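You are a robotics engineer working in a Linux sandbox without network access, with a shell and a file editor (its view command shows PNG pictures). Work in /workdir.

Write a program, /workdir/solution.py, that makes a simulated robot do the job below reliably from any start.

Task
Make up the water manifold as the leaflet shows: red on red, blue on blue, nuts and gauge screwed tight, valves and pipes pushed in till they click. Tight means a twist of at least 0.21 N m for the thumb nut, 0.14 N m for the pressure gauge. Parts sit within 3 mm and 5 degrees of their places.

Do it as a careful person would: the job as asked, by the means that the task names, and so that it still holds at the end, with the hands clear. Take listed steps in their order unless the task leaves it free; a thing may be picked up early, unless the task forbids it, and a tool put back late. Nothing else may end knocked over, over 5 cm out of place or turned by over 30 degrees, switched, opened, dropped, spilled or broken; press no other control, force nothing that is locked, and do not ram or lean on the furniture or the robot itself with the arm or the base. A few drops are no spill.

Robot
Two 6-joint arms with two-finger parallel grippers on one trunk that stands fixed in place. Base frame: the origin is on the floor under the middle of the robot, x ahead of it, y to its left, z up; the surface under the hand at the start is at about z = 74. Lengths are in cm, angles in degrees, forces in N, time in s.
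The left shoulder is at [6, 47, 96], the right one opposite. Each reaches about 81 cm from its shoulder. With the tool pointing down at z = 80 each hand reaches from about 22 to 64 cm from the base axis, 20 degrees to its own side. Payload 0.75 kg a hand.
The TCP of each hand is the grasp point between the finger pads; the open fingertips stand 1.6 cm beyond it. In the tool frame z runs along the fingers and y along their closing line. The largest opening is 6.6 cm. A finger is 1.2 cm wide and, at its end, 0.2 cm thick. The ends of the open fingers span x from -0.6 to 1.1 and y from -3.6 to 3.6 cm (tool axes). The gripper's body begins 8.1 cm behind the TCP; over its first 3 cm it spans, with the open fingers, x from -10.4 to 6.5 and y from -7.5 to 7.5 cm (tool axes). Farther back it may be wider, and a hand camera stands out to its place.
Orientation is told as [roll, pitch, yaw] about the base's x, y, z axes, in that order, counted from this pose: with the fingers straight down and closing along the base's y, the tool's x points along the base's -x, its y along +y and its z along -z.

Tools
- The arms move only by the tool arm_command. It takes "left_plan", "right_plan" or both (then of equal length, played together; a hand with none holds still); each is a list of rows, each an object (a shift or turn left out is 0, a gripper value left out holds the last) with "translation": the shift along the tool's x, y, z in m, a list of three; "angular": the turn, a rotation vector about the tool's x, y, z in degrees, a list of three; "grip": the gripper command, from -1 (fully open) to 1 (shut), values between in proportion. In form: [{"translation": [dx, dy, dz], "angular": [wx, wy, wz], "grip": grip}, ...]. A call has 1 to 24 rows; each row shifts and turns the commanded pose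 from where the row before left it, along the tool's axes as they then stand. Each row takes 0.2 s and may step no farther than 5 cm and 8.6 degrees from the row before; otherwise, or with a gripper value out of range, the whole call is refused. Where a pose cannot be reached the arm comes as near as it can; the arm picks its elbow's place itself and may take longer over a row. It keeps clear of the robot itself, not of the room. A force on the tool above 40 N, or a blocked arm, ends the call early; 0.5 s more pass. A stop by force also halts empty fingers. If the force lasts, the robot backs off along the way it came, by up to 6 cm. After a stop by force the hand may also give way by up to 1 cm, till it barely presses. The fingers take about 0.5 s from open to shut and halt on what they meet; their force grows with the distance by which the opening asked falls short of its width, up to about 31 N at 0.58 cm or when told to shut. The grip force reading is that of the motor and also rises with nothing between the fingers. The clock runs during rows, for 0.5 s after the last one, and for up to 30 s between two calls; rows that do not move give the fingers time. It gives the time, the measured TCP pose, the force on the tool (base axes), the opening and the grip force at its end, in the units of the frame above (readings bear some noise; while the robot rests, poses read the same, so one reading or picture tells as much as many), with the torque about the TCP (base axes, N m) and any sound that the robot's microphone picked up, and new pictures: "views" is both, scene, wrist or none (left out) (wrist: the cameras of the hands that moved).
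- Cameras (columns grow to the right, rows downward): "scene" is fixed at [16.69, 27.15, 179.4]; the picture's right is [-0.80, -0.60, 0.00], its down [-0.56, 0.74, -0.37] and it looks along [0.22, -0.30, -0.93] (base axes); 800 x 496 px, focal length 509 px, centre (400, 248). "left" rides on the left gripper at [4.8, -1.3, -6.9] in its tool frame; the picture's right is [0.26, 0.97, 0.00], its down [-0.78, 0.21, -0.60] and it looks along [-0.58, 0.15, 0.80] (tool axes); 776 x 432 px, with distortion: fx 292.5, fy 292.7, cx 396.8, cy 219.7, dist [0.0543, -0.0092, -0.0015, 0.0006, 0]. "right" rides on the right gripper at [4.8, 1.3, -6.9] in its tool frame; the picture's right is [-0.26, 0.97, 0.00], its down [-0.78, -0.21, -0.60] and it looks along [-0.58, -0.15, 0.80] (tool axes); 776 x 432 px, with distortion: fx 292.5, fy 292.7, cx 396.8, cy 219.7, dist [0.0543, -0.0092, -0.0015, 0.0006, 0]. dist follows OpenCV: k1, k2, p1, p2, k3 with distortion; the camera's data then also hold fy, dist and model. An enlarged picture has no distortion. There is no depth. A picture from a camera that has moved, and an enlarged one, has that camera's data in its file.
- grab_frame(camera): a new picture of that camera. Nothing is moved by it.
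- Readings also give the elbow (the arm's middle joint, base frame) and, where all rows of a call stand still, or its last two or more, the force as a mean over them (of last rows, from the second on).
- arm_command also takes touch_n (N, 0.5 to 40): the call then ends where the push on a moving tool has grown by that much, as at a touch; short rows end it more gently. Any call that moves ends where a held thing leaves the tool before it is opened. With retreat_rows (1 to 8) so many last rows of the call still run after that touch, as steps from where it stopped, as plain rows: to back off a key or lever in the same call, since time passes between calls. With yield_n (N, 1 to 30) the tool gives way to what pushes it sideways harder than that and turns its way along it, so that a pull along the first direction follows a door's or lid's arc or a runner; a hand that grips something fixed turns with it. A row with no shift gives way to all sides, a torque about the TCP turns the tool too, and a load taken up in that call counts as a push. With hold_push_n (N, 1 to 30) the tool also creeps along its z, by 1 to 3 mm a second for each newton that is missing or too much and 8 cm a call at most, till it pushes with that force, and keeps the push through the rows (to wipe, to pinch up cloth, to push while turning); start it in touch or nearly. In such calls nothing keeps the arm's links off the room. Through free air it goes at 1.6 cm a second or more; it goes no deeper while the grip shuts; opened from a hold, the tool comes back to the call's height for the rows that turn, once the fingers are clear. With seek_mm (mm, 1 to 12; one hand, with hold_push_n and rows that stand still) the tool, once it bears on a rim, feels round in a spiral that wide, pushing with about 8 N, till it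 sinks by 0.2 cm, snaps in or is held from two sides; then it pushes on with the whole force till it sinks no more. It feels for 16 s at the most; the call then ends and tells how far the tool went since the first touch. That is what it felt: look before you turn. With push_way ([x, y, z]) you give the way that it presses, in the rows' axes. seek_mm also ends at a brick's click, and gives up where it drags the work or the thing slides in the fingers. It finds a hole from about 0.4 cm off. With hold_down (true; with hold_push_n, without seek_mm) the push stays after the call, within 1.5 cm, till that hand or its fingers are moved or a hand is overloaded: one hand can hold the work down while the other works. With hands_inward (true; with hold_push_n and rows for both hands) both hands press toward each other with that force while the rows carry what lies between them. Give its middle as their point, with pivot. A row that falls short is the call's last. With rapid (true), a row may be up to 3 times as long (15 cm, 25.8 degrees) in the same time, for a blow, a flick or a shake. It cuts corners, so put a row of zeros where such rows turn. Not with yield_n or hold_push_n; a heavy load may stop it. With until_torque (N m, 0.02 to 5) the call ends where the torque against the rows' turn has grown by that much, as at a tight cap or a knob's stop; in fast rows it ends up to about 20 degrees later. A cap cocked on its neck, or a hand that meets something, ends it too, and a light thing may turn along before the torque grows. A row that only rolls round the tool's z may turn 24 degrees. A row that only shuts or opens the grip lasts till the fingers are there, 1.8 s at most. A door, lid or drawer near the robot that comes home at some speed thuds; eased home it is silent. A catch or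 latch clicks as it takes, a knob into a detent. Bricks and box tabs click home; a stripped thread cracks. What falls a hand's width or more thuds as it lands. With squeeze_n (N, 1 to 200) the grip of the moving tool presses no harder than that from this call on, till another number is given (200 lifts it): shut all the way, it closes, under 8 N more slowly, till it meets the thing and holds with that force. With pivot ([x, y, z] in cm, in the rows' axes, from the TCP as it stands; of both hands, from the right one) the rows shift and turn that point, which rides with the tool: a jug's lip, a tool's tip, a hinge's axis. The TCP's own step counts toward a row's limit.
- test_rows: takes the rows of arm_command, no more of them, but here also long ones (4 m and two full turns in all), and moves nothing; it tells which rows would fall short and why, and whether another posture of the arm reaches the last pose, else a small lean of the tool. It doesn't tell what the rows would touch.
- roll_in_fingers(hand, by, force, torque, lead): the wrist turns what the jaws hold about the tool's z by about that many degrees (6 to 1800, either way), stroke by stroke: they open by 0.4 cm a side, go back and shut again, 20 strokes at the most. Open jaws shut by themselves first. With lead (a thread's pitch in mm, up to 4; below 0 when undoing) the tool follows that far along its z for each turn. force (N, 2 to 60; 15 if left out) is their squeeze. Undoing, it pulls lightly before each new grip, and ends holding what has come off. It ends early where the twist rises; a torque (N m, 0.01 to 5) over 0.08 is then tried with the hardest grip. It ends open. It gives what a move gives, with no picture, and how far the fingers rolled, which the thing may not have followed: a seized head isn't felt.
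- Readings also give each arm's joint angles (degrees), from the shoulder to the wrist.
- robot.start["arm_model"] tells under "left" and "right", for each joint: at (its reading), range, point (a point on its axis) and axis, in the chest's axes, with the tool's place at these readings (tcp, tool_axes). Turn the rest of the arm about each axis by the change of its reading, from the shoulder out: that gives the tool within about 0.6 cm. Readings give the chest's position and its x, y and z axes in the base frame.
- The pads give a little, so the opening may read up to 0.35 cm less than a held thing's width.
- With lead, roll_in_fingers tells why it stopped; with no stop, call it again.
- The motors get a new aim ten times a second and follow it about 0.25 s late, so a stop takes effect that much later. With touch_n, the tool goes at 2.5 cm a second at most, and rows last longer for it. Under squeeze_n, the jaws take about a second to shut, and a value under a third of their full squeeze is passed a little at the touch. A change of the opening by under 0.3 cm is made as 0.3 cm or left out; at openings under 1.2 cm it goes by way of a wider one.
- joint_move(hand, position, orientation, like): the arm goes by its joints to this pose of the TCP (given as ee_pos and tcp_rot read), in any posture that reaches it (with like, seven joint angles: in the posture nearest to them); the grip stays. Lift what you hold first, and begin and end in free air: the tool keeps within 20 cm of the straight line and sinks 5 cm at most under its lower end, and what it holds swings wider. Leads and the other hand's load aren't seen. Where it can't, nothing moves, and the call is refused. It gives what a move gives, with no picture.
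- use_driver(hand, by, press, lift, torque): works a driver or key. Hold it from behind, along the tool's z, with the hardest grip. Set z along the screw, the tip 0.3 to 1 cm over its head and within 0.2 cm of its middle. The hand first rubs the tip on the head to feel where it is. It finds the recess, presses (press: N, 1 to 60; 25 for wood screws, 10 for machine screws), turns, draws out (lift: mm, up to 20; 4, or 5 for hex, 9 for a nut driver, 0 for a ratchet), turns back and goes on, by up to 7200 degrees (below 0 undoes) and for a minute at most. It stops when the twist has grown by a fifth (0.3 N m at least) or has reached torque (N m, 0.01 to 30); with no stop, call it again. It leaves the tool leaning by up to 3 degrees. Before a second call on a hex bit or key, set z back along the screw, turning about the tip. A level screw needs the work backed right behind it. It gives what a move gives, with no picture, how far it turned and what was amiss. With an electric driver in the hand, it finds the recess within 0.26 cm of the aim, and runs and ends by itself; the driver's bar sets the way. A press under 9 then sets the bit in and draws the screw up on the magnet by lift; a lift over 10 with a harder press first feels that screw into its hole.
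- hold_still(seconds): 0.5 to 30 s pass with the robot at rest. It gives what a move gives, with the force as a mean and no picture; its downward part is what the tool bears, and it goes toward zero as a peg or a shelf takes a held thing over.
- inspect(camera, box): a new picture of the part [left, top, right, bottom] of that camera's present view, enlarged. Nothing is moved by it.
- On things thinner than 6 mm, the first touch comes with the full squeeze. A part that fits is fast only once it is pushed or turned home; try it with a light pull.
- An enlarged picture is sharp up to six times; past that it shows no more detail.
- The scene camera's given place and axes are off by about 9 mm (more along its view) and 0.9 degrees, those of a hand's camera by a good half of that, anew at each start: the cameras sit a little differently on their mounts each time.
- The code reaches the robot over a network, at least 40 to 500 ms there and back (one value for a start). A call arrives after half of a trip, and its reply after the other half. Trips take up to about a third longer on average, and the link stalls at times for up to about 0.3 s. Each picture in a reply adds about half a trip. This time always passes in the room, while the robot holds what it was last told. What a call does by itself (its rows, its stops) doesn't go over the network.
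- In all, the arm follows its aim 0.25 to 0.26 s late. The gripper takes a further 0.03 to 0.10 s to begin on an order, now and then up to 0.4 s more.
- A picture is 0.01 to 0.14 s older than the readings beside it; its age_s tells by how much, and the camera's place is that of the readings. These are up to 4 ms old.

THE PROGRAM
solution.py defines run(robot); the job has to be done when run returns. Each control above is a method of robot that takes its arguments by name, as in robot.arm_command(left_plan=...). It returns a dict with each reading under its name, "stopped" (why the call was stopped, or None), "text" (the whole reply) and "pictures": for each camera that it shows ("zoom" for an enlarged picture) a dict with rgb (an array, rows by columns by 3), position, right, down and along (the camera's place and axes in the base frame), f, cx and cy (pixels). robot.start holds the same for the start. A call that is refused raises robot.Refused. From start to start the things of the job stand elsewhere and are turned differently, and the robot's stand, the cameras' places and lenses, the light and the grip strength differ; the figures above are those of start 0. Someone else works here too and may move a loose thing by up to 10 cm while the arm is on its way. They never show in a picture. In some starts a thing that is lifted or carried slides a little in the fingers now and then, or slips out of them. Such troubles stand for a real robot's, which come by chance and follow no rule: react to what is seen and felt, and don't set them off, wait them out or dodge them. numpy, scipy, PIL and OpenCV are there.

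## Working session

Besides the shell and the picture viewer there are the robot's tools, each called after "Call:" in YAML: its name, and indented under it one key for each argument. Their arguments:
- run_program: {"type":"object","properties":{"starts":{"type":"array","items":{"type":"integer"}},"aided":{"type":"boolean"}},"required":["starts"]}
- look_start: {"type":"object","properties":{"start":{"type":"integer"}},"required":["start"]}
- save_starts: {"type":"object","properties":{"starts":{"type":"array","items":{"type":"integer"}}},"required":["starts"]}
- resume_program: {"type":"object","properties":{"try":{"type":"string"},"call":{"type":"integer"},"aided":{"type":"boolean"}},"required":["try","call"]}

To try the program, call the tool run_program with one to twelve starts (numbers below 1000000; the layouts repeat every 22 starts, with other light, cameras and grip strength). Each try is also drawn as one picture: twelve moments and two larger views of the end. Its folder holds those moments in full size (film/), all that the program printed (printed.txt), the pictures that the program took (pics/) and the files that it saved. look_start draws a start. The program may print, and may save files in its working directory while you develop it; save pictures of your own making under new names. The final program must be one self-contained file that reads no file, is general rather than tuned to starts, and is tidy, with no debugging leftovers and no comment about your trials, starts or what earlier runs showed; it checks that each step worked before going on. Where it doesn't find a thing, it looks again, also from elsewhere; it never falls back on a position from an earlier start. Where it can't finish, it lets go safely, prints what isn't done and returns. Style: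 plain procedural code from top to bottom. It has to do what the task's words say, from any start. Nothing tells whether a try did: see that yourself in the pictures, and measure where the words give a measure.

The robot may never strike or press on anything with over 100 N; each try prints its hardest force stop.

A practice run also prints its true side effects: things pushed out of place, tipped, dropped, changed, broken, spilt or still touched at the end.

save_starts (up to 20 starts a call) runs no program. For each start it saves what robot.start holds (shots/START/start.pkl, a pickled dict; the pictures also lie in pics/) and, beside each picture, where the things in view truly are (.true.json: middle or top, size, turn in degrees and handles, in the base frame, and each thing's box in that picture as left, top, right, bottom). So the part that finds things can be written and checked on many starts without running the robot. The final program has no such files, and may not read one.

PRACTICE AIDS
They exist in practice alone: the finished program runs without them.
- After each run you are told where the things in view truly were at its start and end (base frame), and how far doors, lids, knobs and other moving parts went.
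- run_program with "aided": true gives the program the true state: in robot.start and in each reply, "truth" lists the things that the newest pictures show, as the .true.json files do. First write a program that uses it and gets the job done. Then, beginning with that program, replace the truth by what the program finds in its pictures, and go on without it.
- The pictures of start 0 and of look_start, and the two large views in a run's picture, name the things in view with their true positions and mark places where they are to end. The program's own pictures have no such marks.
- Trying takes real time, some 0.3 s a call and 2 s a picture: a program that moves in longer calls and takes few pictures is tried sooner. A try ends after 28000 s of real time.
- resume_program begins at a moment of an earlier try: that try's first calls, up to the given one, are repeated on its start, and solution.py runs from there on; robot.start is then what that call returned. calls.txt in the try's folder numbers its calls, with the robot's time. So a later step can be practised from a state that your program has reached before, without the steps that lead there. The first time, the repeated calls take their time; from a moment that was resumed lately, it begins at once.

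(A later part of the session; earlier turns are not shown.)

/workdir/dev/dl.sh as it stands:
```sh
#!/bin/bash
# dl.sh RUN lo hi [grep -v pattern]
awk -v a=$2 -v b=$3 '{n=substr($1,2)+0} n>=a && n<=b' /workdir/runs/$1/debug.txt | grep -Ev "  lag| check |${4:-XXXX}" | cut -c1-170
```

Call:
run_program:
  starts: [309,321,465,4,669,494,14,676,677,678,486,467]

```text
start 309: the program ran to its end; ended at 978 s after 384 calls; force stops 1, the hardest at 43 N; side effects: none; picture: runs/038_start309/film.png
truly, at the start (base frame, cm): manifold backboard middle [43.9, 8.6, 78.3], turned 0.0 degrees; hot header middle [47.8, 46.5, 79.4], turned -1.0 degrees; clamp bar middle [54.7, 34.9, 77.0], turned -1.0 degrees; cold header middle [47.2, -34.0, 79.4], turned 0.0 degrees; clamp bar middle [54.2, -22.5, 77.0], turned 0.0 degrees; shutoff valve middle [34.3, 29.6, 78.2], turned -91.0 degrees; branch pipe middle [35.0, 36.6, 79.3], turned -91.0 degrees; shutoff valve middle [50.2, 24.2, 75.2], turned 75.0 degrees; branch pipe middle [41.5, 36.5, 79.3], turned -91.0 degrees; shutoff valve middle [34.9, 24.2, 75.1], turned 95.0 degrees; branch pipe middle [48.0, 36.5, 79.3], turned -91.0 degrees; thumb nut middle [61.0, 37.3, 77.2], turned -91.0 degrees; shutoff valve middle [41.3, -10.1, 75.1], turned 73.0 degrees; branch pipe middle [34.5, -24.0, 79.3], turned -90.0 degrees; shutoff valve middle [30.7, -11.8, 75.2], turned -100.0 degrees; branch pipe middle [41.0, -24.0, 79.3], turned -90.0 degrees
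truly, at the end (base frame, cm): manifold backboard middle [43.9, 8.6, 78.3], turned 0.0 degrees; hot header middle [47.8, 46.5, 79.4], turned -1.0 degrees; clamp bar middle [54.7, 34.9, 77.0], turned -1.0 degrees; cold header middle [47.2, -34.0, 79.4], turned 0.0 degrees; clamp bar middle [54.2, -22.5, 77.0], turned 0.0 degrees; shutoff valve middle [34.3, 29.6, 78.2], turned -91.0 degrees; branch pipe middle [35.0, 36.6, 79.3], turned -91.0 degrees; shutoff valve middle [50.2, 24.2, 75.2], turned 76.0 degrees; branch pipe middle [41.5, 36.5, 79.3], turned -91.0 degrees; shutoff valve middle [47.6, 29.8, 78.2], turned -136.0 degrees; branch pipe middle [48.0, 36.5, 79.3], turned -91.0 degrees; thumb nut middle [61.0, 37.3, 77.2], turned -91.0 degrees; shutoff valve middle [41.5, -16.6, 78.2], turned 138.0 degrees; branch pipe middle [34.5, -24.1, 79.3], turned -90.0 degrees; shutoff valve middle [34.9, -16.5, 78.2], turned 139.0 degrees; branch pipe middle [41.0, -24.0, 79.3], turned -90.0 degrees
Not done: red header, blue header, bar, bar, nut, nut, gauge, red valve, red valve, red valve, blue valve, blue valve, blue valve, red pipe, red pipe,
cpu 697 9 setbacks: #37 the red valve is not where it was; #137 the fingers did not get round the blue valve; #319 the red valve is in the way of the board; #334 the red valve is in the way of the board; #344 the red valve is in the way of the board

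start 321: the program ran to its end; ended at 2076 s after 1151 calls; force stops 1, the hardest at 40 N; side effects: none; picture: runs/038_start321/film.png
truly, at the start (base frame, cm): manifold backboard middle [51.5, -5.2, 78.3], turned 8.0 degrees; hot header middle [50.4, 43.2, 79.4], turned -1.0 degrees; clamp bar middle [57.2, 31.6, 77.0], turned -1.0 degrees; cold header middle [52.7, -40.7, 79.4], turned 1.0 degrees; clamp bar middle [59.4, -29.0, 77.0], turned 1.0 degrees; shutoff valve middle [39.2, 19.5, 75.1], turned 68.0 degrees; branch pipe middle [37.5, 33.5, 79.3], turned -91.0 degrees; shutoff valve middle [49.7, 18.9, 77.8], turned 130.0 degrees; branch pipe middle [44.0, 33.3, 79.3], turned -91.0 degrees; shutoff valve middle [49.8, 26.2, 78.2], turned -91.0 degrees; branch pipe middle [50.5, 33.2, 79.3], turned -91.0 degrees; thumb nut middle [63.5, 34.0, 77.2], turned -91.0 degrees; shutoff valve middle [39.0, -24.0, 78.2], turned -89.0 degrees; branch pipe middle [39.8, -31.0, 79.3], turned -89.0 degrees; shutoff valve middle [45.5, -23.8, 78.2], turned -89.0 degrees; branch pipe middle [46.3, -30.8, 79.3], turned -89.0 degrees
truly, at the end (base frame, cm): manifold backboard middle [38.5, -0.9, 78.3], turned -88.0 degrees; hot header middle [33.1, -1.8, 79.0], turned -88.0 degrees; clamp bar middle [38.0, 11.8, 80.8], turned 92.0 degrees; cold header middle [44.0, -1.4, 79.0], turned -88.0 degrees; clamp bar middle [39.1, -13.6, 80.8], turned 93.0 degrees; shutoff valve middle [32.3, 1.7, 83.8], turned -87.0 degrees; branch pipe middle [33.4, -9.9, 90.5], turned 108.0 degrees; shutoff valve middle [32.8, -9.8, 83.8], turned -90.0 degrees; branch pipe middle [33.0, -4.0, 90.5], turned 96.0 degrees; shutoff valve middle [32.5,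 -4.1, 83.8], turned -86.0 degrees; branch pipe middle [32.9, 1.7, 90.5], turned 4.0 degrees; thumb nut middle [38.0, 11.9, 82.2], turned 178.0 degrees; shutoff valve middle [43.5, -3.6, 83.8], turned -88.0 degrees; branch pipe middle [43.9, 2.2, 90.5], turned -131.0 degrees; shutoff valve middle [43.3, 2.2, 83.8], turned -87.0 degrees; branch pipe middle [44.1, -3.6, 90.5], turned -121.0 degrees
The manifold is made up.
cpu 281 2 setbacks: #199 the blue header is not where it was; #735 the handle of the blue valve is not seen

start 465: the program ran to its end; ended at 2074 s after 1005 calls; force stops 0; side effects: none; picture: runs/038_start465/film.png
truly, at the start (base frame, cm): manifold backboard middle [48.6, 15.4, 78.3], turned -91.0 degrees; hot header middle [46.4, 55.8, 79.4], turned -4.0 degrees; clamp bar middle [52.6, 43.8, 77.0], turned -4.0 degrees; cold header middle [45.1, -25.6, 79.4], turned -3.0 degrees; clamp bar middle [52.8, -14.5, 77.0], turned -3.0 degrees; shutoff valve middle [31.9, 39.8, 78.2], turned -94.0 degrees; branch pipe middle [33.0, 46.7, 79.3], turned -94.0 degrees; shutoff valve middle [38.4, 39.3, 78.2], turned -94.0 degrees; branch pipe middle [39.5, 46.2, 79.3], turned -94.0 degrees; shutoff valve middle [44.9, 38.8, 78.2], turned -94.0 degrees; branch pipe middle [46.0, 45.8, 79.3], turned -94.0 degrees; thumb nut middle [59.0, 45.8, 77.2], turned -94.0 degrees; shutoff valve middle [32.8, -7.8, 78.2], turned -93.0 degrees; branch pipe middle [33.0, -14.9, 79.3], turned -93.0 degrees; shutoff valve middle [39.3, -8.2, 78.2], turned -93.0 degrees; branch pipe middle [39.5, -15.2, 79.3], turned -93.0 degrees
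truly, at the end (base frame, cm): manifold backboard middle [38.4, 15.3, 78.3], turned -167.0 degrees; hot header middle [36.6, 20.4, 79.0], turned -167.0 degrees; clamp bar middle [51.0, 18.0, 80.8], turned -168.0 degrees; cold header middle [39.0, 9.7, 79.0], turned -167.0 degrees; clamp bar middle [26.0, 12.4, 80.8], turned 13.0 degrees; shutoff valve middle [28.7, 19.2, 83.8], turned -167.0 degrees; branch pipe middle [29.0, 18.5, 90.5], turned 104.0 degrees; shutoff valve middle [34.3, 20.5, 83.8], turned -167.0 degrees; branch pipe middle [34.5, 19.8, 90.5], turned 105.0 degrees; shutoff valve middle [40.0, 21.8, 83.8], turned -167.0 degrees; branch pipe middle [40.2, 21.1, 90.5], turned 104.0 degrees; thumb nut middle [50.9, 18.1, 82.2], turned -83.0 degrees; shutoff valve middle [36.8, 9.8, 83.8], turned -166.0 degrees; branch pipe middle [31.3, 8.0, 90.5], turned 145.0 degrees; shutoff valve middle [42.4, 11.1, 83.8], turned -170.0 degrees; branch pipe middle [37.0, 9.3, 90.5], turned 164.0 degrees
The manifold is made up.
cpu 265 0 setbacks:

start 4: the program ran to its end; ended at 1854 s after 965 calls; force stops 0; side effects: none; picture: runs/038_start4/film.png
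truly, at the start (base frame, cm): manifold backboard middle [44.8, 17.7, 78.3], turned 12.0 degrees; hot header middle [46.9, 56.3, 79.4], turned -4.0 degrees; clamp bar middle [53.1, 44.3, 77.0], turned -4.0 degrees; cold header middle [47.2, -24.0, 79.4], turned 0.0 degrees; clamp bar middle [54.2, -12.5, 77.0], turned 0.0 degrees; branch pipe middle [33.5, 47.2, 79.3], turned -94.0 degrees; shutoff valve middle [38.9, 39.8, 78.2], turned -94.0 degrees; branch pipe middle [40.0, 46.7, 79.3], turned -94.0 degrees; shutoff valve middle [45.4, 39.3, 78.2], turned -94.0 degrees; branch pipe middle [46.5, 46.3, 79.3], turned -94.0 degrees; thumb nut middle [59.5, 46.3, 77.2], turned -94.0 degrees; shutoff valve middle [31.2, 0.3, 76.4], turned 10.0 degrees; branch pipe middle [34.5, -14.0, 79.3], turned -90.0 degrees; shutoff valve middle [40.4, -7.0, 78.2], turned -90.0 degrees; branch pipe middle [41.0, -14.0, 79.3], turned -90.0 degrees; shutoff valve middle [46.9, -7.0, 78.2], turned -90.0 degrees
truly, at the end (base frame, cm): manifold backboard middle [33.4, 14.9, 78.3], turned 87.0 degrees; hot header middle [38.9, 15.3, 79.0], turned 87.0 degrees; clamp bar middle [34.1, 27.6, 80.8], turned 87.0 degrees; cold header middle [27.9, 15.9, 79.0], turned 87.0 degrees; clamp bar middle [32.7, 2.2, 80.8], turned -93.0 degrees; shutoff valve middle [39.3, 11.7, 83.8], turned 88.0 degrees; branch pipe middle [39.3, 23.2, 90.5], turned -2.0 degrees; shutoff valve middle [39.9, 23.2, 83.8], turned 89.0 degrees; branch pipe middle [38.7, 11.7, 90.5], turned 12.0 degrees; shutoff valve middle [39.6, 17.4, 83.8], turned 88.0 degrees; branch pipe middle [39.0, 17.5, 90.5], turned -1.0 degrees; thumb nut middle [34.0, 27.7, 82.2], turned -144.0 degrees; shutoff valve middle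 [28.7, 18.0, 83.8], turned 87.0 degrees; branch pipe middle [28.4, 23.7, 90.5], turned -165.0 degrees; shutoff valve middle [29.0, 23.8, 83.8], turned 87.0 degrees; branch pipe middle [27.8, 12.4, 90.5], turned -108.0 degrees
The manifold is made up.
cpu 255 0 setbacks:

start 669: the program ran to its end; ended at 1846 s after 977 calls; force stops 0; side effects: none; picture: runs/038_start669/film.png
truly, at the start (base frame, cm): manifold backboard middle [47.9, 4.3, 78.3], turned -89.0 degrees; hot header middle [48.7, 47.8, 79.4], turned -1.0 degrees; clamp bar middle [55.4, 36.2, 77.0], turned -1.0 degrees; cold header middle [44.6, -34.7, 79.4], turned 0.0 degrees; clamp bar middle [51.7, -23.2, 77.0], turned 0.0 degrees; shutoff valve middle [32.7, 21.9, 75.1], turned -93.0 degrees; branch pipe middle [35.8, 38.1, 79.3], turned -91.0 degrees; shutoff valve middle [41.5, 31.0, 78.2], turned -91.0 degrees; branch pipe middle [42.2, 38.0, 79.3], turned -91.0 degrees; shutoff valve middle [48.0, 30.8, 78.2], turned -91.0 degrees; branch pipe middle [48.7, 37.8, 79.3], turned -91.0 degrees; thumb nut middle [61.8, 38.5, 77.2], turned -91.0 degrees; shutoff valve middle [31.4, -17.6, 78.2], turned -90.0 degrees; branch pipe middle [32.0, -24.6, 79.3], turned -90.0 degrees; shutoff valve middle [32.2, -8.1, 75.1], turned -81.0 degrees; branch pipe middle [38.5, -24.6, 79.3], turned -90.0 degrees
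truly, at the end (base frame, cm): manifold backboard middle [34.9, 4.4, 78.3], turned -104.0 degrees; hot header middle [29.4, 5.0, 79.0], turned -104.0 degrees; clamp bar middle [37.9, 16.9, 80.8], turned 77.0 degrees; cold header middle [40.0, 2.5, 79.0], turned -103.0 degrees; clamp bar middle [31.9, -8.0, 80.8], turned 77.0 degrees; shutoff valve middle [28.3, 2.9, 83.8], turned -103.0 degrees; branch pipe middle [27.5, -2.8, 90.5], turned -1.0 degrees; shutoff valve middle [29.7, 8.6, 83.8], turned -104.0 degrees; branch pipe middle [28.9, 2.8, 90.5], turned 167.0 degrees; shutoff valve middle [26.9, -2.7, 83.8], turned -102.0 degrees; branch pipe middle [30.4, 8.4, 90.5], turned 166.0 degrees; thumb nut middle [37.9, 16.8, 82.2], turned -51.0 degrees; shutoff valve middle [37.6, -5.2, 83.8], turned -102.0 degrees; branch pipe middle [38.2, -5.3, 90.5], turned 151.0 degrees; shutoff valve middle [40.3, 6.1, 83.8], turned -102.0 degrees; branch pipe middle [39.6, 0.4, 90.5], turned -45.0 degrees
The manifold is made up.
cpu 277 1 setbacks: #691 the red valve slipped out of the fingers

start 494: the program ran to its end; ended at 2126 s after 1117 calls; force stops 1, the hardest at 40 N; side effects: none; picture: runs/038_start494/film.png
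truly, at the start (base frame, cm): manifold backboard middle [48.0, -4.0, 78.3], turned -90.0 degrees; hot header middle [45.1, 37.5, 79.4], turned 4.0 degrees; clamp bar middle [52.9, 26.5, 77.0], turned 4.0 degrees; cold header middle [46.6, -44.1, 79.4], turned -1.0 degrees; clamp bar middle [53.8, -32.7, 77.0], turned -1.0 degrees; shutoff valve middle [33.2, 14.4, 75.1], turned 95.0 degrees; branch pipe middle [33.2, 26.6, 79.3], turned -86.0 degrees; shutoff valve middle [39.6, 20.0, 78.2], turned -86.0 degrees; branch pipe middle [39.6, 27.1, 79.3], turned -86.0 degrees; shutoff valve middle [46.0, 20.5, 78.2], turned -86.0 degrees; branch pipe middle [46.1, 27.5, 79.3], turned -86.0 degrees; thumb nut middle [59.0, 29.5, 77.2], turned -86.0 degrees; shutoff valve middle [33.5, -26.9, 78.2], turned -91.0 degrees; branch pipe middle [34.0, -33.9, 79.3], turned -91.0 degrees; shutoff valve middle [32.2, -20.2, 75.1], turned 66.0 degrees; branch pipe middle [40.5, -34.0, 79.3], turned -91.0 degrees
truly, at the end (base frame, cm): manifold backboard middle [36.8, -3.3, 78.3], turned -90.0 degrees; hot header middle [31.4, -4.0, 79.0], turned -90.0 degrees; clamp bar middle [36.8, 9.5, 80.8], turned 90.0 degrees; cold header middle [42.3, -3.9, 79.0], turned -90.0 degrees; clamp bar middle [36.9, -16.0, 80.8], turned -89.0 degrees; shutoff valve middle [30.8, -11.9, 83.8], turned -92.0 degrees; branch pipe middle [31.3, -11.8, 90.5], turned 117.0 degrees; shutoff valve middle [30.8, -0.4, 83.8], turned -91.0 degrees; branch pipe middle [31.4, -0.4, 90.5], turned 2.0 degrees; shutoff valve middle [30.8, -6.2, 83.8], turned -90.0 degrees; branch pipe middle [31.4, -6.2, 90.5], turned -72.0 degrees; thumb nut middle [36.8, 9.5, 82.2], turned 36.0 degrees; shutoff valve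 middle [41.8, -6.1, 83.8], turned -90.0 degrees; branch pipe middle [42.4, -6.1, 90.5], turned 166.0 degrees; shutoff valve middle [41.8, -11.9, 83.8], turned -91.0 degrees; branch pipe middle [42.5, -11.9, 90.5], turned -178.0 degrees
The manifold is made up.
cpu 331 2 setbacks: #204 the board gets no nearer to its place; #332 the bar is not where it was

start 14: the program ran to its end; ended at 1927 s after 1036 calls; force stops 0; side effects: none; picture: runs/038_start14/film.png
truly, at the start (base frame, cm): manifold backboard middle [47.3, 4.6, 78.3], turned 172.0 degrees; hot header middle [47.6, 40.0, 79.4], turned -6.0 degrees; clamp bar middle [53.4, 27.8, 77.0], turned -6.0 degrees; cold header middle [47.8, -39.9, 79.4], turned 0.0 degrees; clamp bar middle [54.9, -28.5, 77.0], turned 0.0 degrees; shutoff valve middle [32.6, 24.4, 78.2], turned -96.0 degrees; branch pipe middle [34.0, 31.3, 79.3], turned -96.0 degrees; shutoff valve middle [39.1, 23.8, 78.2], turned -96.0 degrees; branch pipe middle [40.4, 30.7, 79.3], turned -96.0 degrees; shutoff valve middle [45.6, 23.1, 78.2], turned -96.0 degrees; branch pipe middle [46.9, 30.0, 79.3], turned -96.0 degrees; thumb nut middle [59.9, 29.6, 77.2], turned -96.0 degrees; shutoff valve middle [34.6, -22.8, 78.2], turned -90.0 degrees; branch pipe middle [35.2, -29.8, 79.3], turned -90.0 degrees; shutoff valve middle [41.1, -22.8, 78.2], turned -90.0 degrees; branch pipe middle [41.7, -29.8, 79.3], turned -90.0 degrees
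truly, at the end (base frame, cm): manifold backboard middle [34.6, -0.2, 78.3], turned -102.0 degrees; hot header middle [29.1, 0.4, 79.0], turned -102.0 degrees; clamp bar middle [37.3, 12.4, 80.8], turned 78.0 degrees; cold header middle [39.8, -1.9, 79.0], turned -102.0 degrees; clamp bar middle [31.9, -12.6, 80.8], turned 78.0 degrees; shutoff valve middle [29.3, 4.0, 83.8], turned -100.0 degrees; branch pipe middle [27.4, -7.5, 90.5], turned 62.0 degrees; shutoff valve middle [28.0, -1.7, 83.8], turned -101.0 degrees; branch pipe middle [28.6, -1.8, 90.5], turned -9.0 degrees; shutoff valve middle [26.8, -7.4, 83.8], turned -101.0 degrees; branch pipe middle [29.9, 3.8, 90.5], turned 172.0 degrees; thumb nut middle [37.3, 12.4, 82.2], turned 145.0 degrees; shutoff valve middle [37.6, -9.6, 83.8], turned -103.0 degrees; branch pipe middle [38.2, -9.8, 90.5], turned -13.0 degrees; shutoff valve middle [38.8, -4.0, 83.8], turned -102.0 degrees; branch pipe middle [39.4, -4.1, 90.5], turned 168.0 degrees
The manifold is made up.
cpu 265 1 setbacks: #189 the red header has moved

start 676: the program ran to its end; ended at 2200 s after 1135 calls; force stops 0; side effects: none; picture: runs/038_start676/film.png
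truly, at the start (base frame, cm): manifold backboard middle [48.4, 6.6, 78.3], turned -91.0 degrees; hot header middle [48.0, 46.2, 79.4], turned -1.0 degrees; clamp bar middle [54.9, 34.6, 77.0], turned -1.0 degrees; cold header middle [47.2, -34.0, 79.4], turned 0.0 degrees; clamp bar middle [54.2, -22.5, 77.0], turned 0.0 degrees; shutoff valve middle [34.5, 29.3, 78.2], turned -91.0 degrees; branch pipe middle [35.2, 36.3, 79.3], turned -91.0 degrees; shutoff valve middle [41.0, 29.3, 78.2], turned -91.0 degrees; branch pipe middle [41.7, 36.3, 79.3], turned -91.0 degrees; shutoff valve middle [47.5, 29.2, 78.2], turned -91.0 degrees; branch pipe middle [48.2, 36.2, 79.3], turned -91.0 degrees; thumb nut middle [61.2, 37.1, 77.2], turned -91.0 degrees; shutoff valve middle [33.0, -10.3, 75.1], turned 112.0 degrees; branch pipe middle [34.5, -24.0, 79.3], turned -90.0 degrees; shutoff valve middle [40.4, -17.0, 78.2], turned -90.0 degrees; branch pipe middle [41.0, -24.0, 79.3], turned -90.0 degrees
truly, at the end (base frame, cm): manifold backboard middle [36.6, 6.3, 78.3], turned -107.0 degrees; hot header middle [31.1, 7.3, 79.0], turned -108.0 degrees; clamp bar middle [40.5, 18.6, 80.8], turned 72.0 degrees; cold header middle [41.6, 4.0, 79.0], turned -107.0 degrees; clamp bar middle [32.7, -5.9, 80.8], turned 73.0 degrees; shutoff valve middle [28.2, -0.1, 83.8], turned -106.0 degrees; branch pipe middle [28.8, -0.3, 90.5], turned -31.0 degrees; shutoff valve middle [29.9, 5.4, 83.8], turned -106.0 degrees; branch pipe middle [30.5, 5.2, 90.5], turned 152.0 degrees; shutoff valve middle [31.7, 10.9, 83.8], turned -107.0 degrees; branch pipe middle [32.3, 10.7, 90.5], turned 164.0 degrees; thumb nut middle [40.4, 18.5, 82.2], turned -48.0 degrees; shutoff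 valve middle [42.2, 7.6, 83.8], turned -107.0 degrees; branch pipe middle [39.2, -3.6, 90.5], turned -169.0 degrees; shutoff valve middle [38.7, -3.4, 83.8], turned -110.0 degrees; branch pipe middle [41.0, 1.9, 90.5], turned -35.0 degrees
The manifold is made up.
cpu 309 3 setbacks: #495 the gauge did not go in; #685 the blue valve is not home; #734 the blue valve slipped out of the fingers

start 677: the program ran to its end; ended at 2121 s after 1115 calls; force stops 0; side effects: none; picture: runs/038_start677/film.png
truly, at the start (base frame, cm): manifold backboard middle [48.8, 10.8, 78.3], turned -93.0 degrees; hot header middle [46.0, 52.4, 79.4], turned -3.0 degrees; clamp bar middle [52.4, 40.5, 77.0], turned -3.0 degrees; cold header middle [46.2, -30.3, 79.4], turned -3.0 degrees; clamp bar middle [53.8, -19.2, 77.0], turned -3.0 degrees; shutoff valve middle [31.8, 36.1, 78.2], turned -93.0 degrees; branch pipe middle [32.8, 43.1, 79.3], turned -93.0 degrees; shutoff valve middle [38.3, 35.8, 78.2], turned -93.0 degrees; branch pipe middle [39.3, 42.7, 79.3], turned -93.0 degrees; shutoff valve middle [44.8, 35.4, 78.2], turned -93.0 degrees; branch pipe middle [45.7, 42.4, 79.3], turned -93.0 degrees; thumb nut middle [58.8, 42.7, 77.2], turned -93.0 degrees; shutoff valve middle [28.3, -3.1, 75.1], turned 169.0 degrees; branch pipe middle [34.0, -19.6, 79.3], turned -93.0 degrees; shutoff valve middle [40.3, -12.9, 78.2], turned -93.0 degrees; branch pipe middle [40.5, -20.0, 79.3], turned -93.0 degrees
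truly, at the end (base frame, cm): manifold backboard middle [34.4, 9.6, 78.3], turned -103.0 degrees; hot header middle [29.0, 10.2, 79.0], turned -103.0 degrees; clamp bar middle [37.3, 22.1, 80.8], turned 77.0 degrees; cold header middle [39.7, 7.7, 79.0], turned -103.0 degrees; clamp bar middle [31.6, -2.8, 80.8], turned -103.0 degrees; shutoff valve middle [26.5, 2.5, 83.8], turned -101.0 degrees; branch pipe middle [27.1, 2.5, 90.5], turned -12.0 degrees; shutoff valve middle [27.9, 8.1, 83.8], turned -102.0 degrees; branch pipe middle [28.5, 8.0, 90.5], turned -175.0 degrees; shutoff valve middle [29.2, 13.8, 83.8], turned -102.0 degrees; branch pipe middle [29.8, 13.7, 90.5], turned 170.0 degrees; thumb nut middle [37.3, 22.0, 82.2], turned 48.0 degrees; shutoff valve middle [38.5, 5.7, 83.8], turned -103.0 degrees; branch pipe middle [37.8, -0.1, 90.5], turned -15.0 degrees; shutoff valve middle [39.9, 11.3, 83.8], turned -102.0 degrees; branch pipe middle [39.1, 5.6, 90.5], turned -15.0 degrees
The manifold is made up.
cpu 270 2 setbacks: #627 the handle of the blue valve is not seen; #756 the blue valve is not home

start 678: the program ran to its end; ended at 4924 s after 1576 calls; force stops 0; side effects: mf blue valve0 on the floor; picture: runs/038_start678/film.png
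truly, at the start (base frame, cm): manifold backboard middle [57.0, -0.5, 78.3], turned -87.0 degrees; hot header middle [49.5, 43.0, 79.4], turned 3.0 degrees; clamp bar middle [57.1, 31.9, 77.0], turned 3.0 degrees; cold header middle [51.7, -39.7, 79.4], turned 2.0 degrees; clamp bar middle [58.3, -27.9, 77.0], turned 2.0 degrees; shutoff valve middle [37.0, 25.4, 78.2], turned -87.0 degrees; branch pipe middle [37.3, 32.4, 79.3], turned -87.0 degrees; shutoff valve middle [43.5, 25.7, 78.2], turned -87.0 degrees; branch pipe middle [43.8, 32.7, 79.3], turned -87.0 degrees; shutoff valve middle [50.0, 26.0, 78.2], turned -87.0 degrees; branch pipe middle [50.3, 33.0, 79.3], turned -87.0 degrees; thumb nut middle [63.2, 34.7, 77.2], turned -87.0 degrees; shutoff valve middle [35.5, -16.8, 77.8], turned -92.0 degrees; branch pipe middle [38.6, -30.1, 79.3], turned -88.0 degrees; shutoff valve middle [44.3, -22.9, 78.2], turned -88.0 degrees; branch pipe middle [45.1, -29.9, 79.3], turned -88.0 degrees
truly, at the end (base frame, cm): manifold backboard middle [39.3, 2.0, 78.3], turned -98.0 degrees; hot header middle [33.8, 2.0, 79.0], turned -98.0 degrees; clamp bar middle [41.1, 14.8, 80.8], turned 82.0 degrees; cold header middle [44.7, 0.6, 79.0], turned -98.0 degrees; clamp bar middle [37.7, -10.6, 80.8], turned -98.0 degrees; shutoff valve middle [32.1, -5.8, 83.8], turned -98.0 degrees; branch pipe middle [37.3, 32.4, 79.3], turned -87.0 degrees; shutoff valve middle [32.9, -0.1, 83.8], turned -97.0 degrees; branch pipe middle [43.8, 32.7, 79.3], turned -87.0 degrees; shutoff valve middle [33.7, 5.7, 83.8], turned -96.0 degrees; branch pipe middle [50.3, 33.0, 79.3], turned -87.0 degrees; thumb nut middle [41.1, 14.7, 82.2], turned 169.0 degrees; branch pipe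 middle [38.6, -30.1, 79.3], turned -88.0 degrees; shutoff valve middle [43.8, -1.5, 83.8], turned -99.0 degrees; branch pipe middle [45.1, -29.9, 79.3], turned -88.0 degrees; shutoff valve middle [44.6, 4.2, 83.8], turned -98.0 degrees
Not done: blue valve, red pipe, red pipe, red pipe, blue pipe, blue pipe, blue pipe
cpu 2218 19 setbacks: #50 the blue valve slipped out of the fingers; #719 no blue valve is found; #771 no blue valve is found; #819 no blue valve is found; #899 no blue valve is found

start 486: the program ran to its end; ended at 2091 s after 954 calls; force stops 0; side effects: none; picture: runs/038_start486/film.png
truly, at the start (base frame, cm): manifold backboard middle [51.4, 1.3, 78.3], turned -95.0 degrees; hot header middle [46.0, 42.8, 79.4], turned -1.0 degrees; clamp bar middle [52.8, 31.2, 77.0], turned -1.0 degrees; cold header middle [46.8, -39.4, 79.4], turned -2.0 degrees; clamp bar middle [54.1, -28.2, 77.0], turned -2.0 degrees; shutoff valve middle [32.5, 26.0, 78.2], turned -91.0 degrees; branch pipe middle [33.1, 33.0, 79.3], turned -91.0 degrees; shutoff valve middle [32.9, 19.5, 75.1], turned 71.0 degrees; branch pipe middle [39.6, 32.9, 79.3], turned -91.0 degrees; shutoff valve middle [45.5, 25.8, 78.2], turned -91.0 degrees; branch pipe middle [46.1, 32.8, 79.3], turned -91.0 degrees; thumb nut middle [59.2, 33.7, 77.2], turned -91.0 degrees; shutoff valve middle [34.0, -22.0, 78.2], turned -92.0 degrees; branch pipe middle [34.4, -29.0, 79.3], turned -92.0 degrees; shutoff valve middle [40.5, -22.2, 78.2], turned -92.0 degrees; branch pipe middle [40.9, -29.2, 79.3], turned -92.0 degrees
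truly, at the end (base frame, cm): manifold backboard middle [36.0, 1.2, 78.3], turned -107.0 degrees; hot header middle [30.6, 2.1, 79.0], turned -107.0 degrees; clamp bar middle [39.8, 13.4, 80.8], turned -107.0 degrees; cold header middle [41.1, -1.0, 79.0], turned -107.0 degrees; clamp bar middle [32.4, -11.0, 80.8], turned -106.0 degrees; shutoff valve middle [29.4, 0.1, 83.8], turned -105.0 degrees; branch pipe middle [28.3, -5.6, 90.5], turned 64.0 degrees; shutoff valve middle [27.7, -5.4, 83.8], turned -105.0 degrees; branch pipe middle [29.9, -0.1, 90.5], turned -13.0 degrees; shutoff valve middle [31.1, 5.7, 83.8], turned -105.0 degrees; branch pipe middle [31.7, 5.5, 90.5], turned 166.0 degrees; thumb nut middle [39.7, 13.4, 82.2], turned 45.0 degrees; shutoff valve middle [38.2, -8.5, 83.8], turned -107.0 degrees; branch pipe middle [38.8, -8.7, 90.5], turned -18.0 degrees; shutoff valve middle [39.9, -3.0, 83.8], turned -108.0 degrees; branch pipe middle [40.5, -3.1, 90.5], turned -124.0 degrees
The manifold is made up.
cpu 244 0 setbacks:

start 467: the program ran to its end; ended at 2549 s after 1124 calls; force stops 1, the hardest at 40 N; side effects: none; picture: runs/038_start467/film.png
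truly, at the start (base frame, cm): manifold backboard middle [49.7, -2.4, 78.3], turned -84.0 degrees; hot header middle [46.8, 38.0, 79.4], turned -1.0 degrees; clamp bar middle [53.7, 26.4, 77.0], turned -1.0 degrees; cold header middle [46.2, -45.1, 79.4], turned -2.0 degrees; clamp bar middle [53.5, -33.9, 77.0], turned -2.0 degrees; shutoff valve middle [33.3, 21.1, 78.2], turned -91.0 degrees; branch pipe middle [34.0, 28.1, 79.3], turned -91.0 degrees; shutoff valve middle [39.8, 21.1, 78.2], turned -91.0 degrees; branch pipe middle [40.5, 28.1, 79.3], turned -91.0 degrees; shutoff valve middle [31.0, 12.7, 75.1], turned -111.0 degrees; branch pipe middle [47.0, 28.0, 79.3], turned -91.0 degrees; thumb nut middle [60.0, 28.9, 77.2], turned -91.0 degrees; shutoff valve middle [33.4, -27.7, 78.2], turned -92.0 degrees; branch pipe middle [33.8, -34.8, 79.3], turned -92.0 degrees; shutoff valve middle [39.9, -27.9, 78.2], turned -92.0 degrees; branch pipe middle [40.3, -35.0, 79.3], turned -92.0 degrees
truly, at the end (base frame, cm): manifold backboard middle [35.5, -2.4, 78.3], turned -80.0 degrees; hot header middle [30.2, -4.1, 79.0], turned -80.0 degrees; clamp bar middle [33.3, 10.1, 80.8], turned -80.0 degrees; cold header middle [41.1, -2.1, 79.0], turned -80.0 degrees; clamp bar middle [37.6, -15.0, 80.8], turned -80.0 degrees; shutoff valve middle [31.0, -12.1, 83.8], turned -81.0 degrees; branch pipe middle [30.6, -6.3, 90.5], turned 100.0 degrees; shutoff valve middle [29.0, -0.7, 83.8], turned -79.0 degrees; branch pipe middle [29.6, -0.5, 90.5], turned -153.0 degrees; shutoff valve middle [30.0, -6.4, 83.8], turned -81.0 degrees; branch pipe middle [31.5, -12.0, 90.5], turned -65.0 degrees; thumb nut middle [33.3, 10.2, 82.2], turned -17.0 degrees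; shutoff valve middle [41.9, -10.1, 83.8], turned -80.0 degrees; branch pipe middle [40.4, 1.4, 90.5], turned 53.0 degrees; shutoff valve middle [40.8, -4.4, 83.8], turned -81.0 degrees; branch pipe middle [41.4, -4.3, 90.5], turned 52.0 degrees
The manifold is made up.
cpu 311 2 setbacks: #791 the red valve sits badly in the hand; #794 the red valve slipped out of the fingers
```

```bash
cd /workdir && grep "==" runs/038_start309/debug.txt | cut -c1-170 | head -50; grep "==" runs/038_start678/debug.txt | cut -c1-170 | head -12; cat src/l_board.py
```

```text
#12 6s == survey; lost ['leaflet']
#32 84s == slide? [44.71  7.55] 0.12 here 566.51 ('left', 1, 148, array([35.93,  5.16]), -100)
#32 84s == route red valve left 16.51 [31.97 23.66 76.5 ] lean 39.45
#37 124s == SETBACK the red valve is not where it was
#52 136s == survey; lost ['leaflet', 'red valve']
#54 159s == slide? [44.71  7.54] 0.11 here 566.06 ('left', 1, 158, array([40.93,  5.22]), 45)
#54 159s == route blue valve right 31.43 [ 38.54 -10.51  75.35] lean 18.33
#61 208s == route blue valve right 53.43 [ 38.42 -10.72  75.36] lean 14.06
#88 257s == rested blue valve [ 0.04  0.29  0.12  1.66 -0.35 -0.54]
#88 257s == route blue valve right 7.97 [47.62 -9.14 75.35] lean 41.23
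#121 317s == rested blue valve [ 0.07 -0.02  0.11  0.25 -0.6   0.26]
#121 317s == slide? [44.71  7.54] 0.11 here 562.93 ('left', 1, 157, array([40.93,  5.22]), 45)
#121 317s == route blue valve right 37.90 [ 35.54 -12.92  75.26] lean 29.84
#126 358s == route blue valve right 53.10 [ 35.57 -12.97  75.45] lean 25.76
#137 381s == SETBACK the fingers did not get round the blue valve
#152 394s == survey; lost ['leaflet']
#152 394s == slide? [44.67  7.41] 0.27 here 565.95 ('left', 1, 133, array([40.89,  5.13]), 45)
#152 394s == route blue valve right 40.31 [ 35.53 -12.46  75.44] lean 20.49
#159 440s == route blue valve right 54.08 [ 35.42 -12.62  75.5 ] lean 14.82
#163 454s == route blue valve right 53.75 [ 35.48 -12.65  75.53] lean 19.86
#187 497s == rested blue valve [ 0.01  0.21 -0.4   0.1  -0.34  3.88]
#187 497s == route blue valve right 7.68 [ 43.17 -10.91  75.3 ] lean 40.40
#201 521s == arm_command stopped: stopped in row 1 (right hand): the force on the tool passed its limit at 43 N (the readings are from after the stop); the commanded pose
#219 551s == rested blue valve [ 0.29 -0.25  0.14  0.39 -0.62  0.92]
#219 551s == slide? [44.67  7.41] 0.27 here 541.53 ('left', 1, 130, array([40.89,  5.13]), 45)
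#219 551s == route blue valve right 46.30 [49.55 -8.35 75.32] lean 14.13
#253 637s == rested blue valve [ 0.01  0.22  0.27  0.29 -0.16  2.21]
#253 637s == route blue valve left 14.55 [ 39.27 -11.55  75.31] lean 40.38
#288 706s == rested blue valve [ 0.11  0.01  0.04  0.06 -0.71  1.31]
#288 706s == slide? [44.67  7.41] 0.27 here 481.30 ('left', 1, 133, array([40.89,  5.13]), 45)
#288 706s == route red valve left 55.74 [31.84 22.45 75.68] lean 40.45
#292 738s == route red valve left 53.44 [31.91 22.05 75.56] lean 34.12
#319 791s == rested red valve [ 0.16  0.27  0.04  0.78 -0.86 -0.35]
#319 791s == slide? [44.67  7.41] 0.27 here 481.80 ('left', 1, 132, array([40.89,  5.13]), 45)
#319 791s == SETBACK the red valve is in the way of the board
#334 810s == survey; lost ['leaflet']
#334 810s == slide? [44.67  7.41] 0.17 here 481.80 ('left', 1, 112, array([40.89,  5.11]), 45)
#334 810s == SETBACK the red valve is in the way of the board
#344 810s == survey; lost ['leaflet']
#344 810s == slide? [44.67  7.41] 0.16 here 481.81 ('left', 1, 117, array([40.89,  5.11]), 45)
#344 810s == SETBACK the red valve is in the way of the board
#354 810s == survey; lost ['leaflet']
#354 810s == slide? [44.66  7.41] 0.16 here 481.74 ('left', 0, 123, array([40.88,  5.11]), 45)
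#354 810s == SETBACK the red valve is in the way of the board
#364 810s == survey; lost ['leaflet']
#364 810s == slide? [44.66  7.42] 0.16 here 481.74 ('left', 1, 127, array([40.89,  5.13]), 45)
#364 810s == SETBACK the red valve is in the way of the board
#374 810s == survey; lost ['leaflet']
#374 810s == slide? [44.66  7.42] 0.14 here 481.73 ('right', 0, 136, array([40.88,  5.13]), 45)
#374 810s == SETBACK the red valve is in the way of the board
#12 6s == survey; lost []
#32 76s == slide? [58.56  0.59] -85.43 here 1134.85 ('left', 0, 120, array([39.81,  2.55]), -100)
#32 76s == route blue valve right 0.67 [ 38.13 -16.42  73.6 ] lean 0.00
#50 132s == arm_command stopped: stopped in row 5 (right hand): the held thing left the tool; the commanded pose is now the measured one heard: thud
#50 132s == SETBACK the blue valve slipped out of the fingers
#65 144s == survey; lost ['blue valve']
#102 359s == slide? [58.42  0.39] -85.08 here 1122.86 ('left', 0, 123, array([39.69,  2.32]), -100)
#127 424s == slide? [48.51  2.11] -60.61 here 450.66 ('right', 2, 107, array([39.69,  2.32]), -95)
#152 468s == slide? [40.35  2.33] -94.15 here 99.30 None
#167 483s == survey; lost ['blue valve']
#167 483s == route blue header right 0.94 [ 53.68 -39.03  76.4 ] lean 22.27
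#202 552s == put blue header False [-0.04  0.03  0.03 -0.21  0.53  0.14]
# ---------------------------------------------------------------- sliding the board into reach

FRICTION_RADIUS, REGRIP_COST, OUT_OF_REACH_COST = 14.0, 9.0, 200.0
POCKETS, BOARD_FEET = grid_over((-STUD_X, STUD_X), (-ROW_Y, ROW_Y), 0), grid_over((-14.7, 14.7), (-8.2, 8.2), 0)
LATTICE = np.array([1.25, 1.25, 5.0])


def board_poses(states):
    return np.array([flat_pose(x, y, TABLE, yaw) for x, y, yaw in states])


def board_clearance(job, poses):
    """The gap between the board and the trays or the table's front, at each of these poses."""
    corners = spread_out(poses, grid_over((-16.5, 16.5), (-10, 10), 0))
    gaps = [SIDE[tray.colour] * apply(inverse(tray.pose), corners)[..., 1] - 20.2 for tray in of_kind(job, 'tray')]
    return np.min([*gaps, corners[..., 0] - table_edge(job) + 6.5], (0, 2))


def foot_catches(job, starts, ends):
    """Whether a foot of the board that hangs over the table's edge has to come back between these poses."""
    before, after = (spread_out(poses, BOARD_FEET)[..., 0] - table_edge(job) for poses in (starts, ends))
    return ((before < 0.8) & (after > -2.5) & (after > before + 0.3)).any(-1)


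def seat_costs(job, seat, poses):
    """How awkward it is to fill a seat, for each of these poses of the board."""
    grasps, part = grasps_of(seat.kind, seat.colour), make_thing(seat.kind, seat.colour)
    clear = own_clearance(part, np.eye(4), grasps.tools) > 0.04
    holds, places = grasps.tools[clear], [make_place(Record(pose=at), seat.at, seat=seat) for at in poses]
    placing = grasps.costs[clear] + [[place_costs(None, arm, part, place, holds).min(0) for arm in job.arms] for place in places]
    picks = [[grasp_costs(None, arm, other, other.pose, grasps.spins[:, None] @ holds).min(0) for arm in job.arms]
             for other in parts_for(job, seat)]
    fetching = np.min(picks + [np.full(placing.shape[1:], REGRASP_COST * (1.5 if seat.kind in ('valve', 'pipe') else 4))], 0)
    costs = (placing + fetching).min((1, 2))
    return np.minimum(costs + (placing[..., can_screw(holds)].min((1, 2)) if seat.kind in TIGHT else 0), OUT_OF_REACH_COST)


def crowding_costs(job, poses):
    return 5 * np.maximum(2 - board_clearance(job, poses), 0) ** 2


def working_costs(job, poses):
    """How awkward the whole job is, for each of these poses of the board."""
    return 1.5 * sum(seat_costs(job, seat, poses) for seat in job.seats)


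def pocket_costs(job, poses):
    """How awkward each pocket is to hold at each of these poses; the hand can lean along the board's y."""
    costs = []
    for arm, lean in product(job.arms, range(-30, 31, 10)):
        wrists = spread_out(poses, POCKETS + Y * HAND_LENGTH * np.sin(np.radians(lean)))
        away = norm((wrists - arm.shoulder)[..., :2], axis=-1)
        costs.append(np.where(away < 56.5, (np.maximum(away - 52, 0) / 2) ** 2 + (lean / 20) ** 2, np.inf))
    return np.min(costs, 0)


def slide_moves(job, poses, shape):
    """The moves between the lattice's poses that a hand on one pocket can make, with taking and leaving it: from, to, costs.

    The fingers can hardly twist the board, so it has to turn as its friction makes it trail behind the hand.
    """
    cells, awkward, held = np.indices(shape).reshape(3, -1).T, pocket_costs(job, poses), np.arange(len(POCKETS) * len(poses))
    effort = (0.1 + 0.03 * job.doubt) * (1 + awkward / 3 + crowding_costs(job, poses)[:, None])
    levers, free = spread_out(poses, POCKETS) - poses[:, None, :3, 3], len(held) + held % len(poses)
    moves = [(free, held, REGRIP_COST / 2 + np.minimum(awkward.T.ravel(), 1e4)), (held, free, np.full(len(held), REGRIP_COST / 2))]
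    for step in [np.array(step) for step in product(range(-2, 3), repeat=3) if any(step)]:
        starts = np.flatnonzero(((cells + step >= 0) & (cells + step < shape))[:, :2].all(1))
        ends = np.ravel_multi_index((cells[starts] + step).T, shape, mode='wrap')
        move = step * LATTICE * (1, 1, np.radians(FRICTION_RADIUS))
        twist = np.abs(move[2] - np.cross(levers[starts] + levers[ends], move)[..., 2] / 2 / FRICTION_RADIUS) / norm(move)
        costs = norm(move) * (effort[starts] + effort[ends]) * (1 + (twist / 0.1) ** 2)
        costs += 3 * foot_catches(job, poses[starts], poses[ends])[:, None]
        row, pocket = np.nonzero((twist < 0.2) & np.isfinite(costs))
        moves.append((starts[row] + pocket * len(poses), ends[row] + pocket * len(poses), costs[row, pocket]))
    return moves


def plan_slides(job):
    """For a lattice of board poses, held at each pocket or free: the cost left to a good working place, and the next node."""
    corner = table_edge(job), between_trays(job)[1]
    axes = [corner[0] + np.arange(5.5, 38.5, LATTICE[0]), corner[1] + np.arange(-12.5, 13, LATTICE[1]), np.arange(-180, 180, LATTICE[2])]
    states, shape = grid_over(*axes), [len(axis) for axis in axes]
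    poses, count = board_poses(states), len(states)
    samples = [corner[0] + np.array([8, 10.5, 13, 15.5]), corner[1] + np.array([-2.5, 0, 2.5]), np.arange(-180, 181, 15)]
    tried = board_poses(grid_over(*samples))
    roomy, costs = board_clearance(job, tried) > -2, np.full(len(tried), 400.0)
    costs[roomy] = working_costs(job, tried[roomy])
    final = interpn(samples, costs.reshape(4, 3, -1), states, bounds_error=False, fill_value=1e4) + crowding_costs(job, poses)
    free, goal = np.arange(count) + len(POCKETS) * count, (len(POCKETS) + 1) * count
    links = slide_moves(job, poses, shape) + [(free, np.full(count, goal), final)]
    starts, ends, weights = map(np.concatenate, zip(*links))
    left, onward = dijkstra(csr_matrix((weights, (ends, starts)), (goal + 1, goal + 1)), True, goal, return_predecessors=True)
    return Record(states=states, poses=poses, left=left, onward=onward)


def slides_ahead(slides, board, pocket):
    """The cost that is left with a hold on this pocket, the board's way to its place, and the part of it that is for this hold."""
    offsets, count = slides.states - np.r_[board.pose[:2, 3], yaw_of(board.pose)], len(slides.states)
    nodes = [pocket * count + norm(wrap(offsets) / LATTICE, axis=1).argmin()]
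    while slides.onward[nodes[-1]] >= 0:
        nodes.append(slides.onward[nodes[-1]])
    layers, cells = np.divmod(np.array(nodes[1:-1], int), count)
    return slides.left[nodes[0]], slides.poses[cells], slides.poses[cells[np.logical_and.accumulate(layers == pocket)]]


def in_the_way(job, board, path):
    """The loose parts that the board would run into."""
    return [thing for thing in standing(job) if thing.kind in RESTS and root_of(thing).kind != 'tray'
            and (np.abs(spread_out(inverse(path), box_corners(thing)))[..., :2] < board.shape.high[:2] + 2.5).all(-1).any()]


def next_slide(job, slides, board):
    """The arm and the hold on a pocket with which to slide the board on; None once that is not worth it."""
    room, grasps, options = room_without(job, board), grasps_of('board', None), []
    here = (working_costs(job, board.pose[None]) + crowding_costs(job, board.pose[None]))[0]
    for pocket, point in enumerate(POCKETS):
        left, path, stretch = slides_ahead(slides, board, pocket)
        near = norm((grasps.tools[:, :3, 3] - point)[:, :2], axis=1) < 2
        for arm in job.arms * bool(len(stretch) and left + REGRIP_COST / 2 + 8 * job.doubt < here):
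            costs = np.array([grasp_costs(None, arm, board, at, grasps.tools[near]) for at in [board.pose, *stretch]])
            totals = np.where(np.logical_and.accumulate(np.isfinite(costs)), np.minimum(costs, 20), 25).mean(0)
            totals += sum(0.15 * grasp_costs(room, arm, board, at, grasps.tools[near]) for at in (board.pose, stretch[0]))
            totals += grasps.costs[near] + job.doubt * job.random.random()
            options.append(Record(cost=left + totals.min(), part=board, arm=arm, hold=grasps.tools[near][totals.argmin()],
                                  spin=np.eye(4), room=room, pocket=pocket, path=path, stretch=stretch))
    best = min(options, key=lambda option: option.cost, default=None)
    say('slide?', board.pose[:2, 3], yaw_of(board.pose), 'here', here, best and (best.arm.name, best.pocket, round(best.cost), best.path[-1][:2, 3], round(yaw_of(best.path[-1]))))  #dbg
    return best if best and np.isfinite(best.cost) else None


def flattened(at):
    return flat_pose(*at[:2, 3], 0, yaw_of(at))


def drag_board(job, slides, route):
    """Slides the gripped board along its way, a short stretch and a look at a time, as far as this hold serves.

    The gripped end is lifted where a foot might catch on the table's edge.
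    """
    arm, board, stretch = route.arm, route.part, route.stretch[:3]
    for _ in range(10):
        hold = flattened(inverse(board.pose) @ tool_pose(arm) @ inverse(route.hold)) @ route.hold
        path = list(takewhile(lambda at: np.isfinite(grasp_costs(route.room, arm, board, at, route.hold[None])[0]), stretch))
        debug('drag', board.pose[:2, 3], yaw_of(board.pose), 'slip', base_twist(route.hold, hold), len(stretch), len(path), arm.width, board_clearance(job, board.pose[None]))  #dbg
        if not path or max(np.divide(gap(hold, route.hold), (0.9, 14))) > 1:
            return
        stations = np.array([board.pose, *path])
        if foot_catches(job, stations[:-1], stations[1:]).any() or job.doubt > 2:
            stations = [board.pose, *(pose(Z * 2.0) @ stations), path[-1]]
        stations = [joints_to_read(arm, at @ hold) for at in stations]
        reply = follow(job, arm, np.concatenate([np.linspace(a, b, 3)[1:] for a, b in zip(stations, stations[1:])]), free=False)
        board.pose = shifted(flattened(tool_pose(arm) @ inverse(hold)), Z * TABLE)
        look_at(job, arm, board, (0.4, 0.4, 0, 0, 0, 2.5))
        debug('  dragged', base_twist(path[-1], board.pose), joint_lag(arm) - arm.bias)  #dbg
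        if reply['short'] or len(stretch) < 2:
            return
        stretch = slides_ahead(slides, board, route.pocket)[2][:3]


def place_board(job):
    """Slides the empty board to where the arms reach it well, after stowing the loose parts that are in its way."""
    board, slides, in_vain = of_kind(job, 'board')[0], plan_slides(job), 0
    for _ in range(24):
        route = next_slide(job, slides, board)
        lying = [part for part in standing(job) if part.kind in SUNK and is_lying(part)]
        blocking = in_the_way(job, board, route.path) if route else []
        if stow(job, without(lying, blocking) + blocking):
            continue
        if blocking:
            raise Setback(f'the {name_of(blocking[0])} is in the way of the board')
        if not route:
            break
        if approach(job, route):
            before = slides_ahead(slides, board, route.pocket)[0]
            grip(job, route)
            drag_board(job, slides, route)
            open_and_rise(job, route.arm)
            look_at(job, route.arm, board)
            in_vain += slides_ahead(slides, board, route.pocket)[0] > before - 1
            if in_vain == 2:
                raise Setback('the board gets no nearer to its place')
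    if any(seat_costs(job, seat, board.pose[None])[0] >= OUT_OF_REACH_COST for seat in job.seats):
        raise Setback('the board did not get within reach')
    job.board_placed, job.doubt = True, 0


def stow(job, parts):
    """Moves the part that is easiest to move into a hole of a tray, or on top of one; tells whether one could be moved."""
    options = []
    for part in parts:
        places = free_holes(job, part) or [place for place in flat_rests(job, room_without(job, part), part) if place.base.kind == 'tray']
        for place in places:
            place.cost += 6 * (part.colour not in (None, place.base.colour))
        options.append((plan_route(job, part, places, True).cost, part, places))
    cost, part, places = min(options, key=lambda option: option[0], default=(np.inf, None, None))
    if np.isfinite(cost):
        carry(job, [part], places)
    return np.isfinite(cost)
```

```bash
cd /workdir && bash dev/dl.sh 038_start678 33 66 'lag|settle|check' | cut -c1-160; ls runs/038_start678/pics | head -50 | tr '\n' ' '; ls runs/038_start678/v00[3-6]*
```

```text
#36 115s look 735 0.91 [ 0.03 -0.12  0.03 -0.22  0.04  0.03]
#36 115s   focus valve 128 0.73 [-0.15  0.07 -0.01 -0.41  1.29 -1.25]
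#36 115s handle 42 0.76
#42 122s look 543 0.83 [ 0.05 -0.03 -0.01 -0.02 -0.03 -0.08]
#42 122s   focus valve 213 0.60 [-0.03 -0.04 -0.   -0.11  0.85 -0.39]
#43 123s look 537 0.84 [ 0.01 -0.01  0.    0.    0.01 -0.02]
#43 123s   focus valve 208 0.63 [ 0.01  0.01 -0.    0.09  0.03 -0.07]
#46 127s gripped 2.34 [ 0.05 -0.   -0.01  0.09 -0.21  0.01]
#49 130s look 404 0.98 [-0.01  0.02  0.02  0.02  0.    0.02]
#49 130s held 244 0.87 [ 0.15  0.02 -0.47 -0.06 -1.45 -1.69]
#50 132s == arm_command stopped: stopped in row 5 (right hand): the held thing left the tool; the commanded pose is now the measured one heard: thud
#50 132s == SETBACK the blue valve slipped out of the fingers
#65 144s scene fit 0.89
#65 144s trial blue valve False None 1.89 19.76 0.00 [ 17.34 -29.49  75.2 ] [ 0.71 -0.71  0.  ]
#65 144s trial blue valve False None 1.67 19.69 0.00 [ 24.47 -32.79  75.2 ] [-0.71 -0.71  0.  ]
#65 144s trial blue valve False None 1.65 19.73 0.00 [ 24.48 -33.11  75.2 ] [-0.71 -0.71  0.  ]
#65 144s trial blue valve False None 1.89 19.76 0.00 [ 17.34 -29.49  75.2 ] [ 0.71 -0.71  0.  ]
#65 144s trial blue valve False None 1.67 19.69 0.00 [ 24.47 -32.79  75.2 ] [-0.71 -0.71  0.  ]
#65 144s trial blue valve False None 1.65 19.73 0.00 [ 24.48 -33.11  75.2 ] [-0.71 -0.71  0.  ]
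#65 144s == survey; lost ['blue valve']
000_left.json 000_left.png 000_right.json 000_right.png 000_scene.json 000_scene.png 004_scene.json 004_scene.png 005_zoom.json 005_zoom.png 006_zoom.json 006_zoom.png 007_zoom.json 007_zoom.png 008_zoom.json 008_zoom.png 009_zoom.json 009_zoom.png 010_zoom.json 010_zoom.png 011_zoom.json 011_zoom.png 012_zoom.json 012_zoom.png 013_zoom.json 013_zoom.png 016_left.json 016_left.png 018_left.json 018_left.png 021_left.json 021_left.png 023_left.json 023_left.png 029_right.json 029_right.png 031_right.json 031_right.png 034_right.json 034_right.png 037_right.json 037_right.png 045_right.json 045_right.png 052_right.json 052_right.png 053_right.json 053_right.png 060_right.json 060_right.png runs/038_start678/v0030.jpg
runs/038_start678/v0036.jpg
runs/038_start678/v0042.jpg
runs/038_start678/v0043.jpg
runs/038_start678/v0049.jpg
runs/038_start678/v0067.jpg
runs/038_start678/v0069.jpg
```

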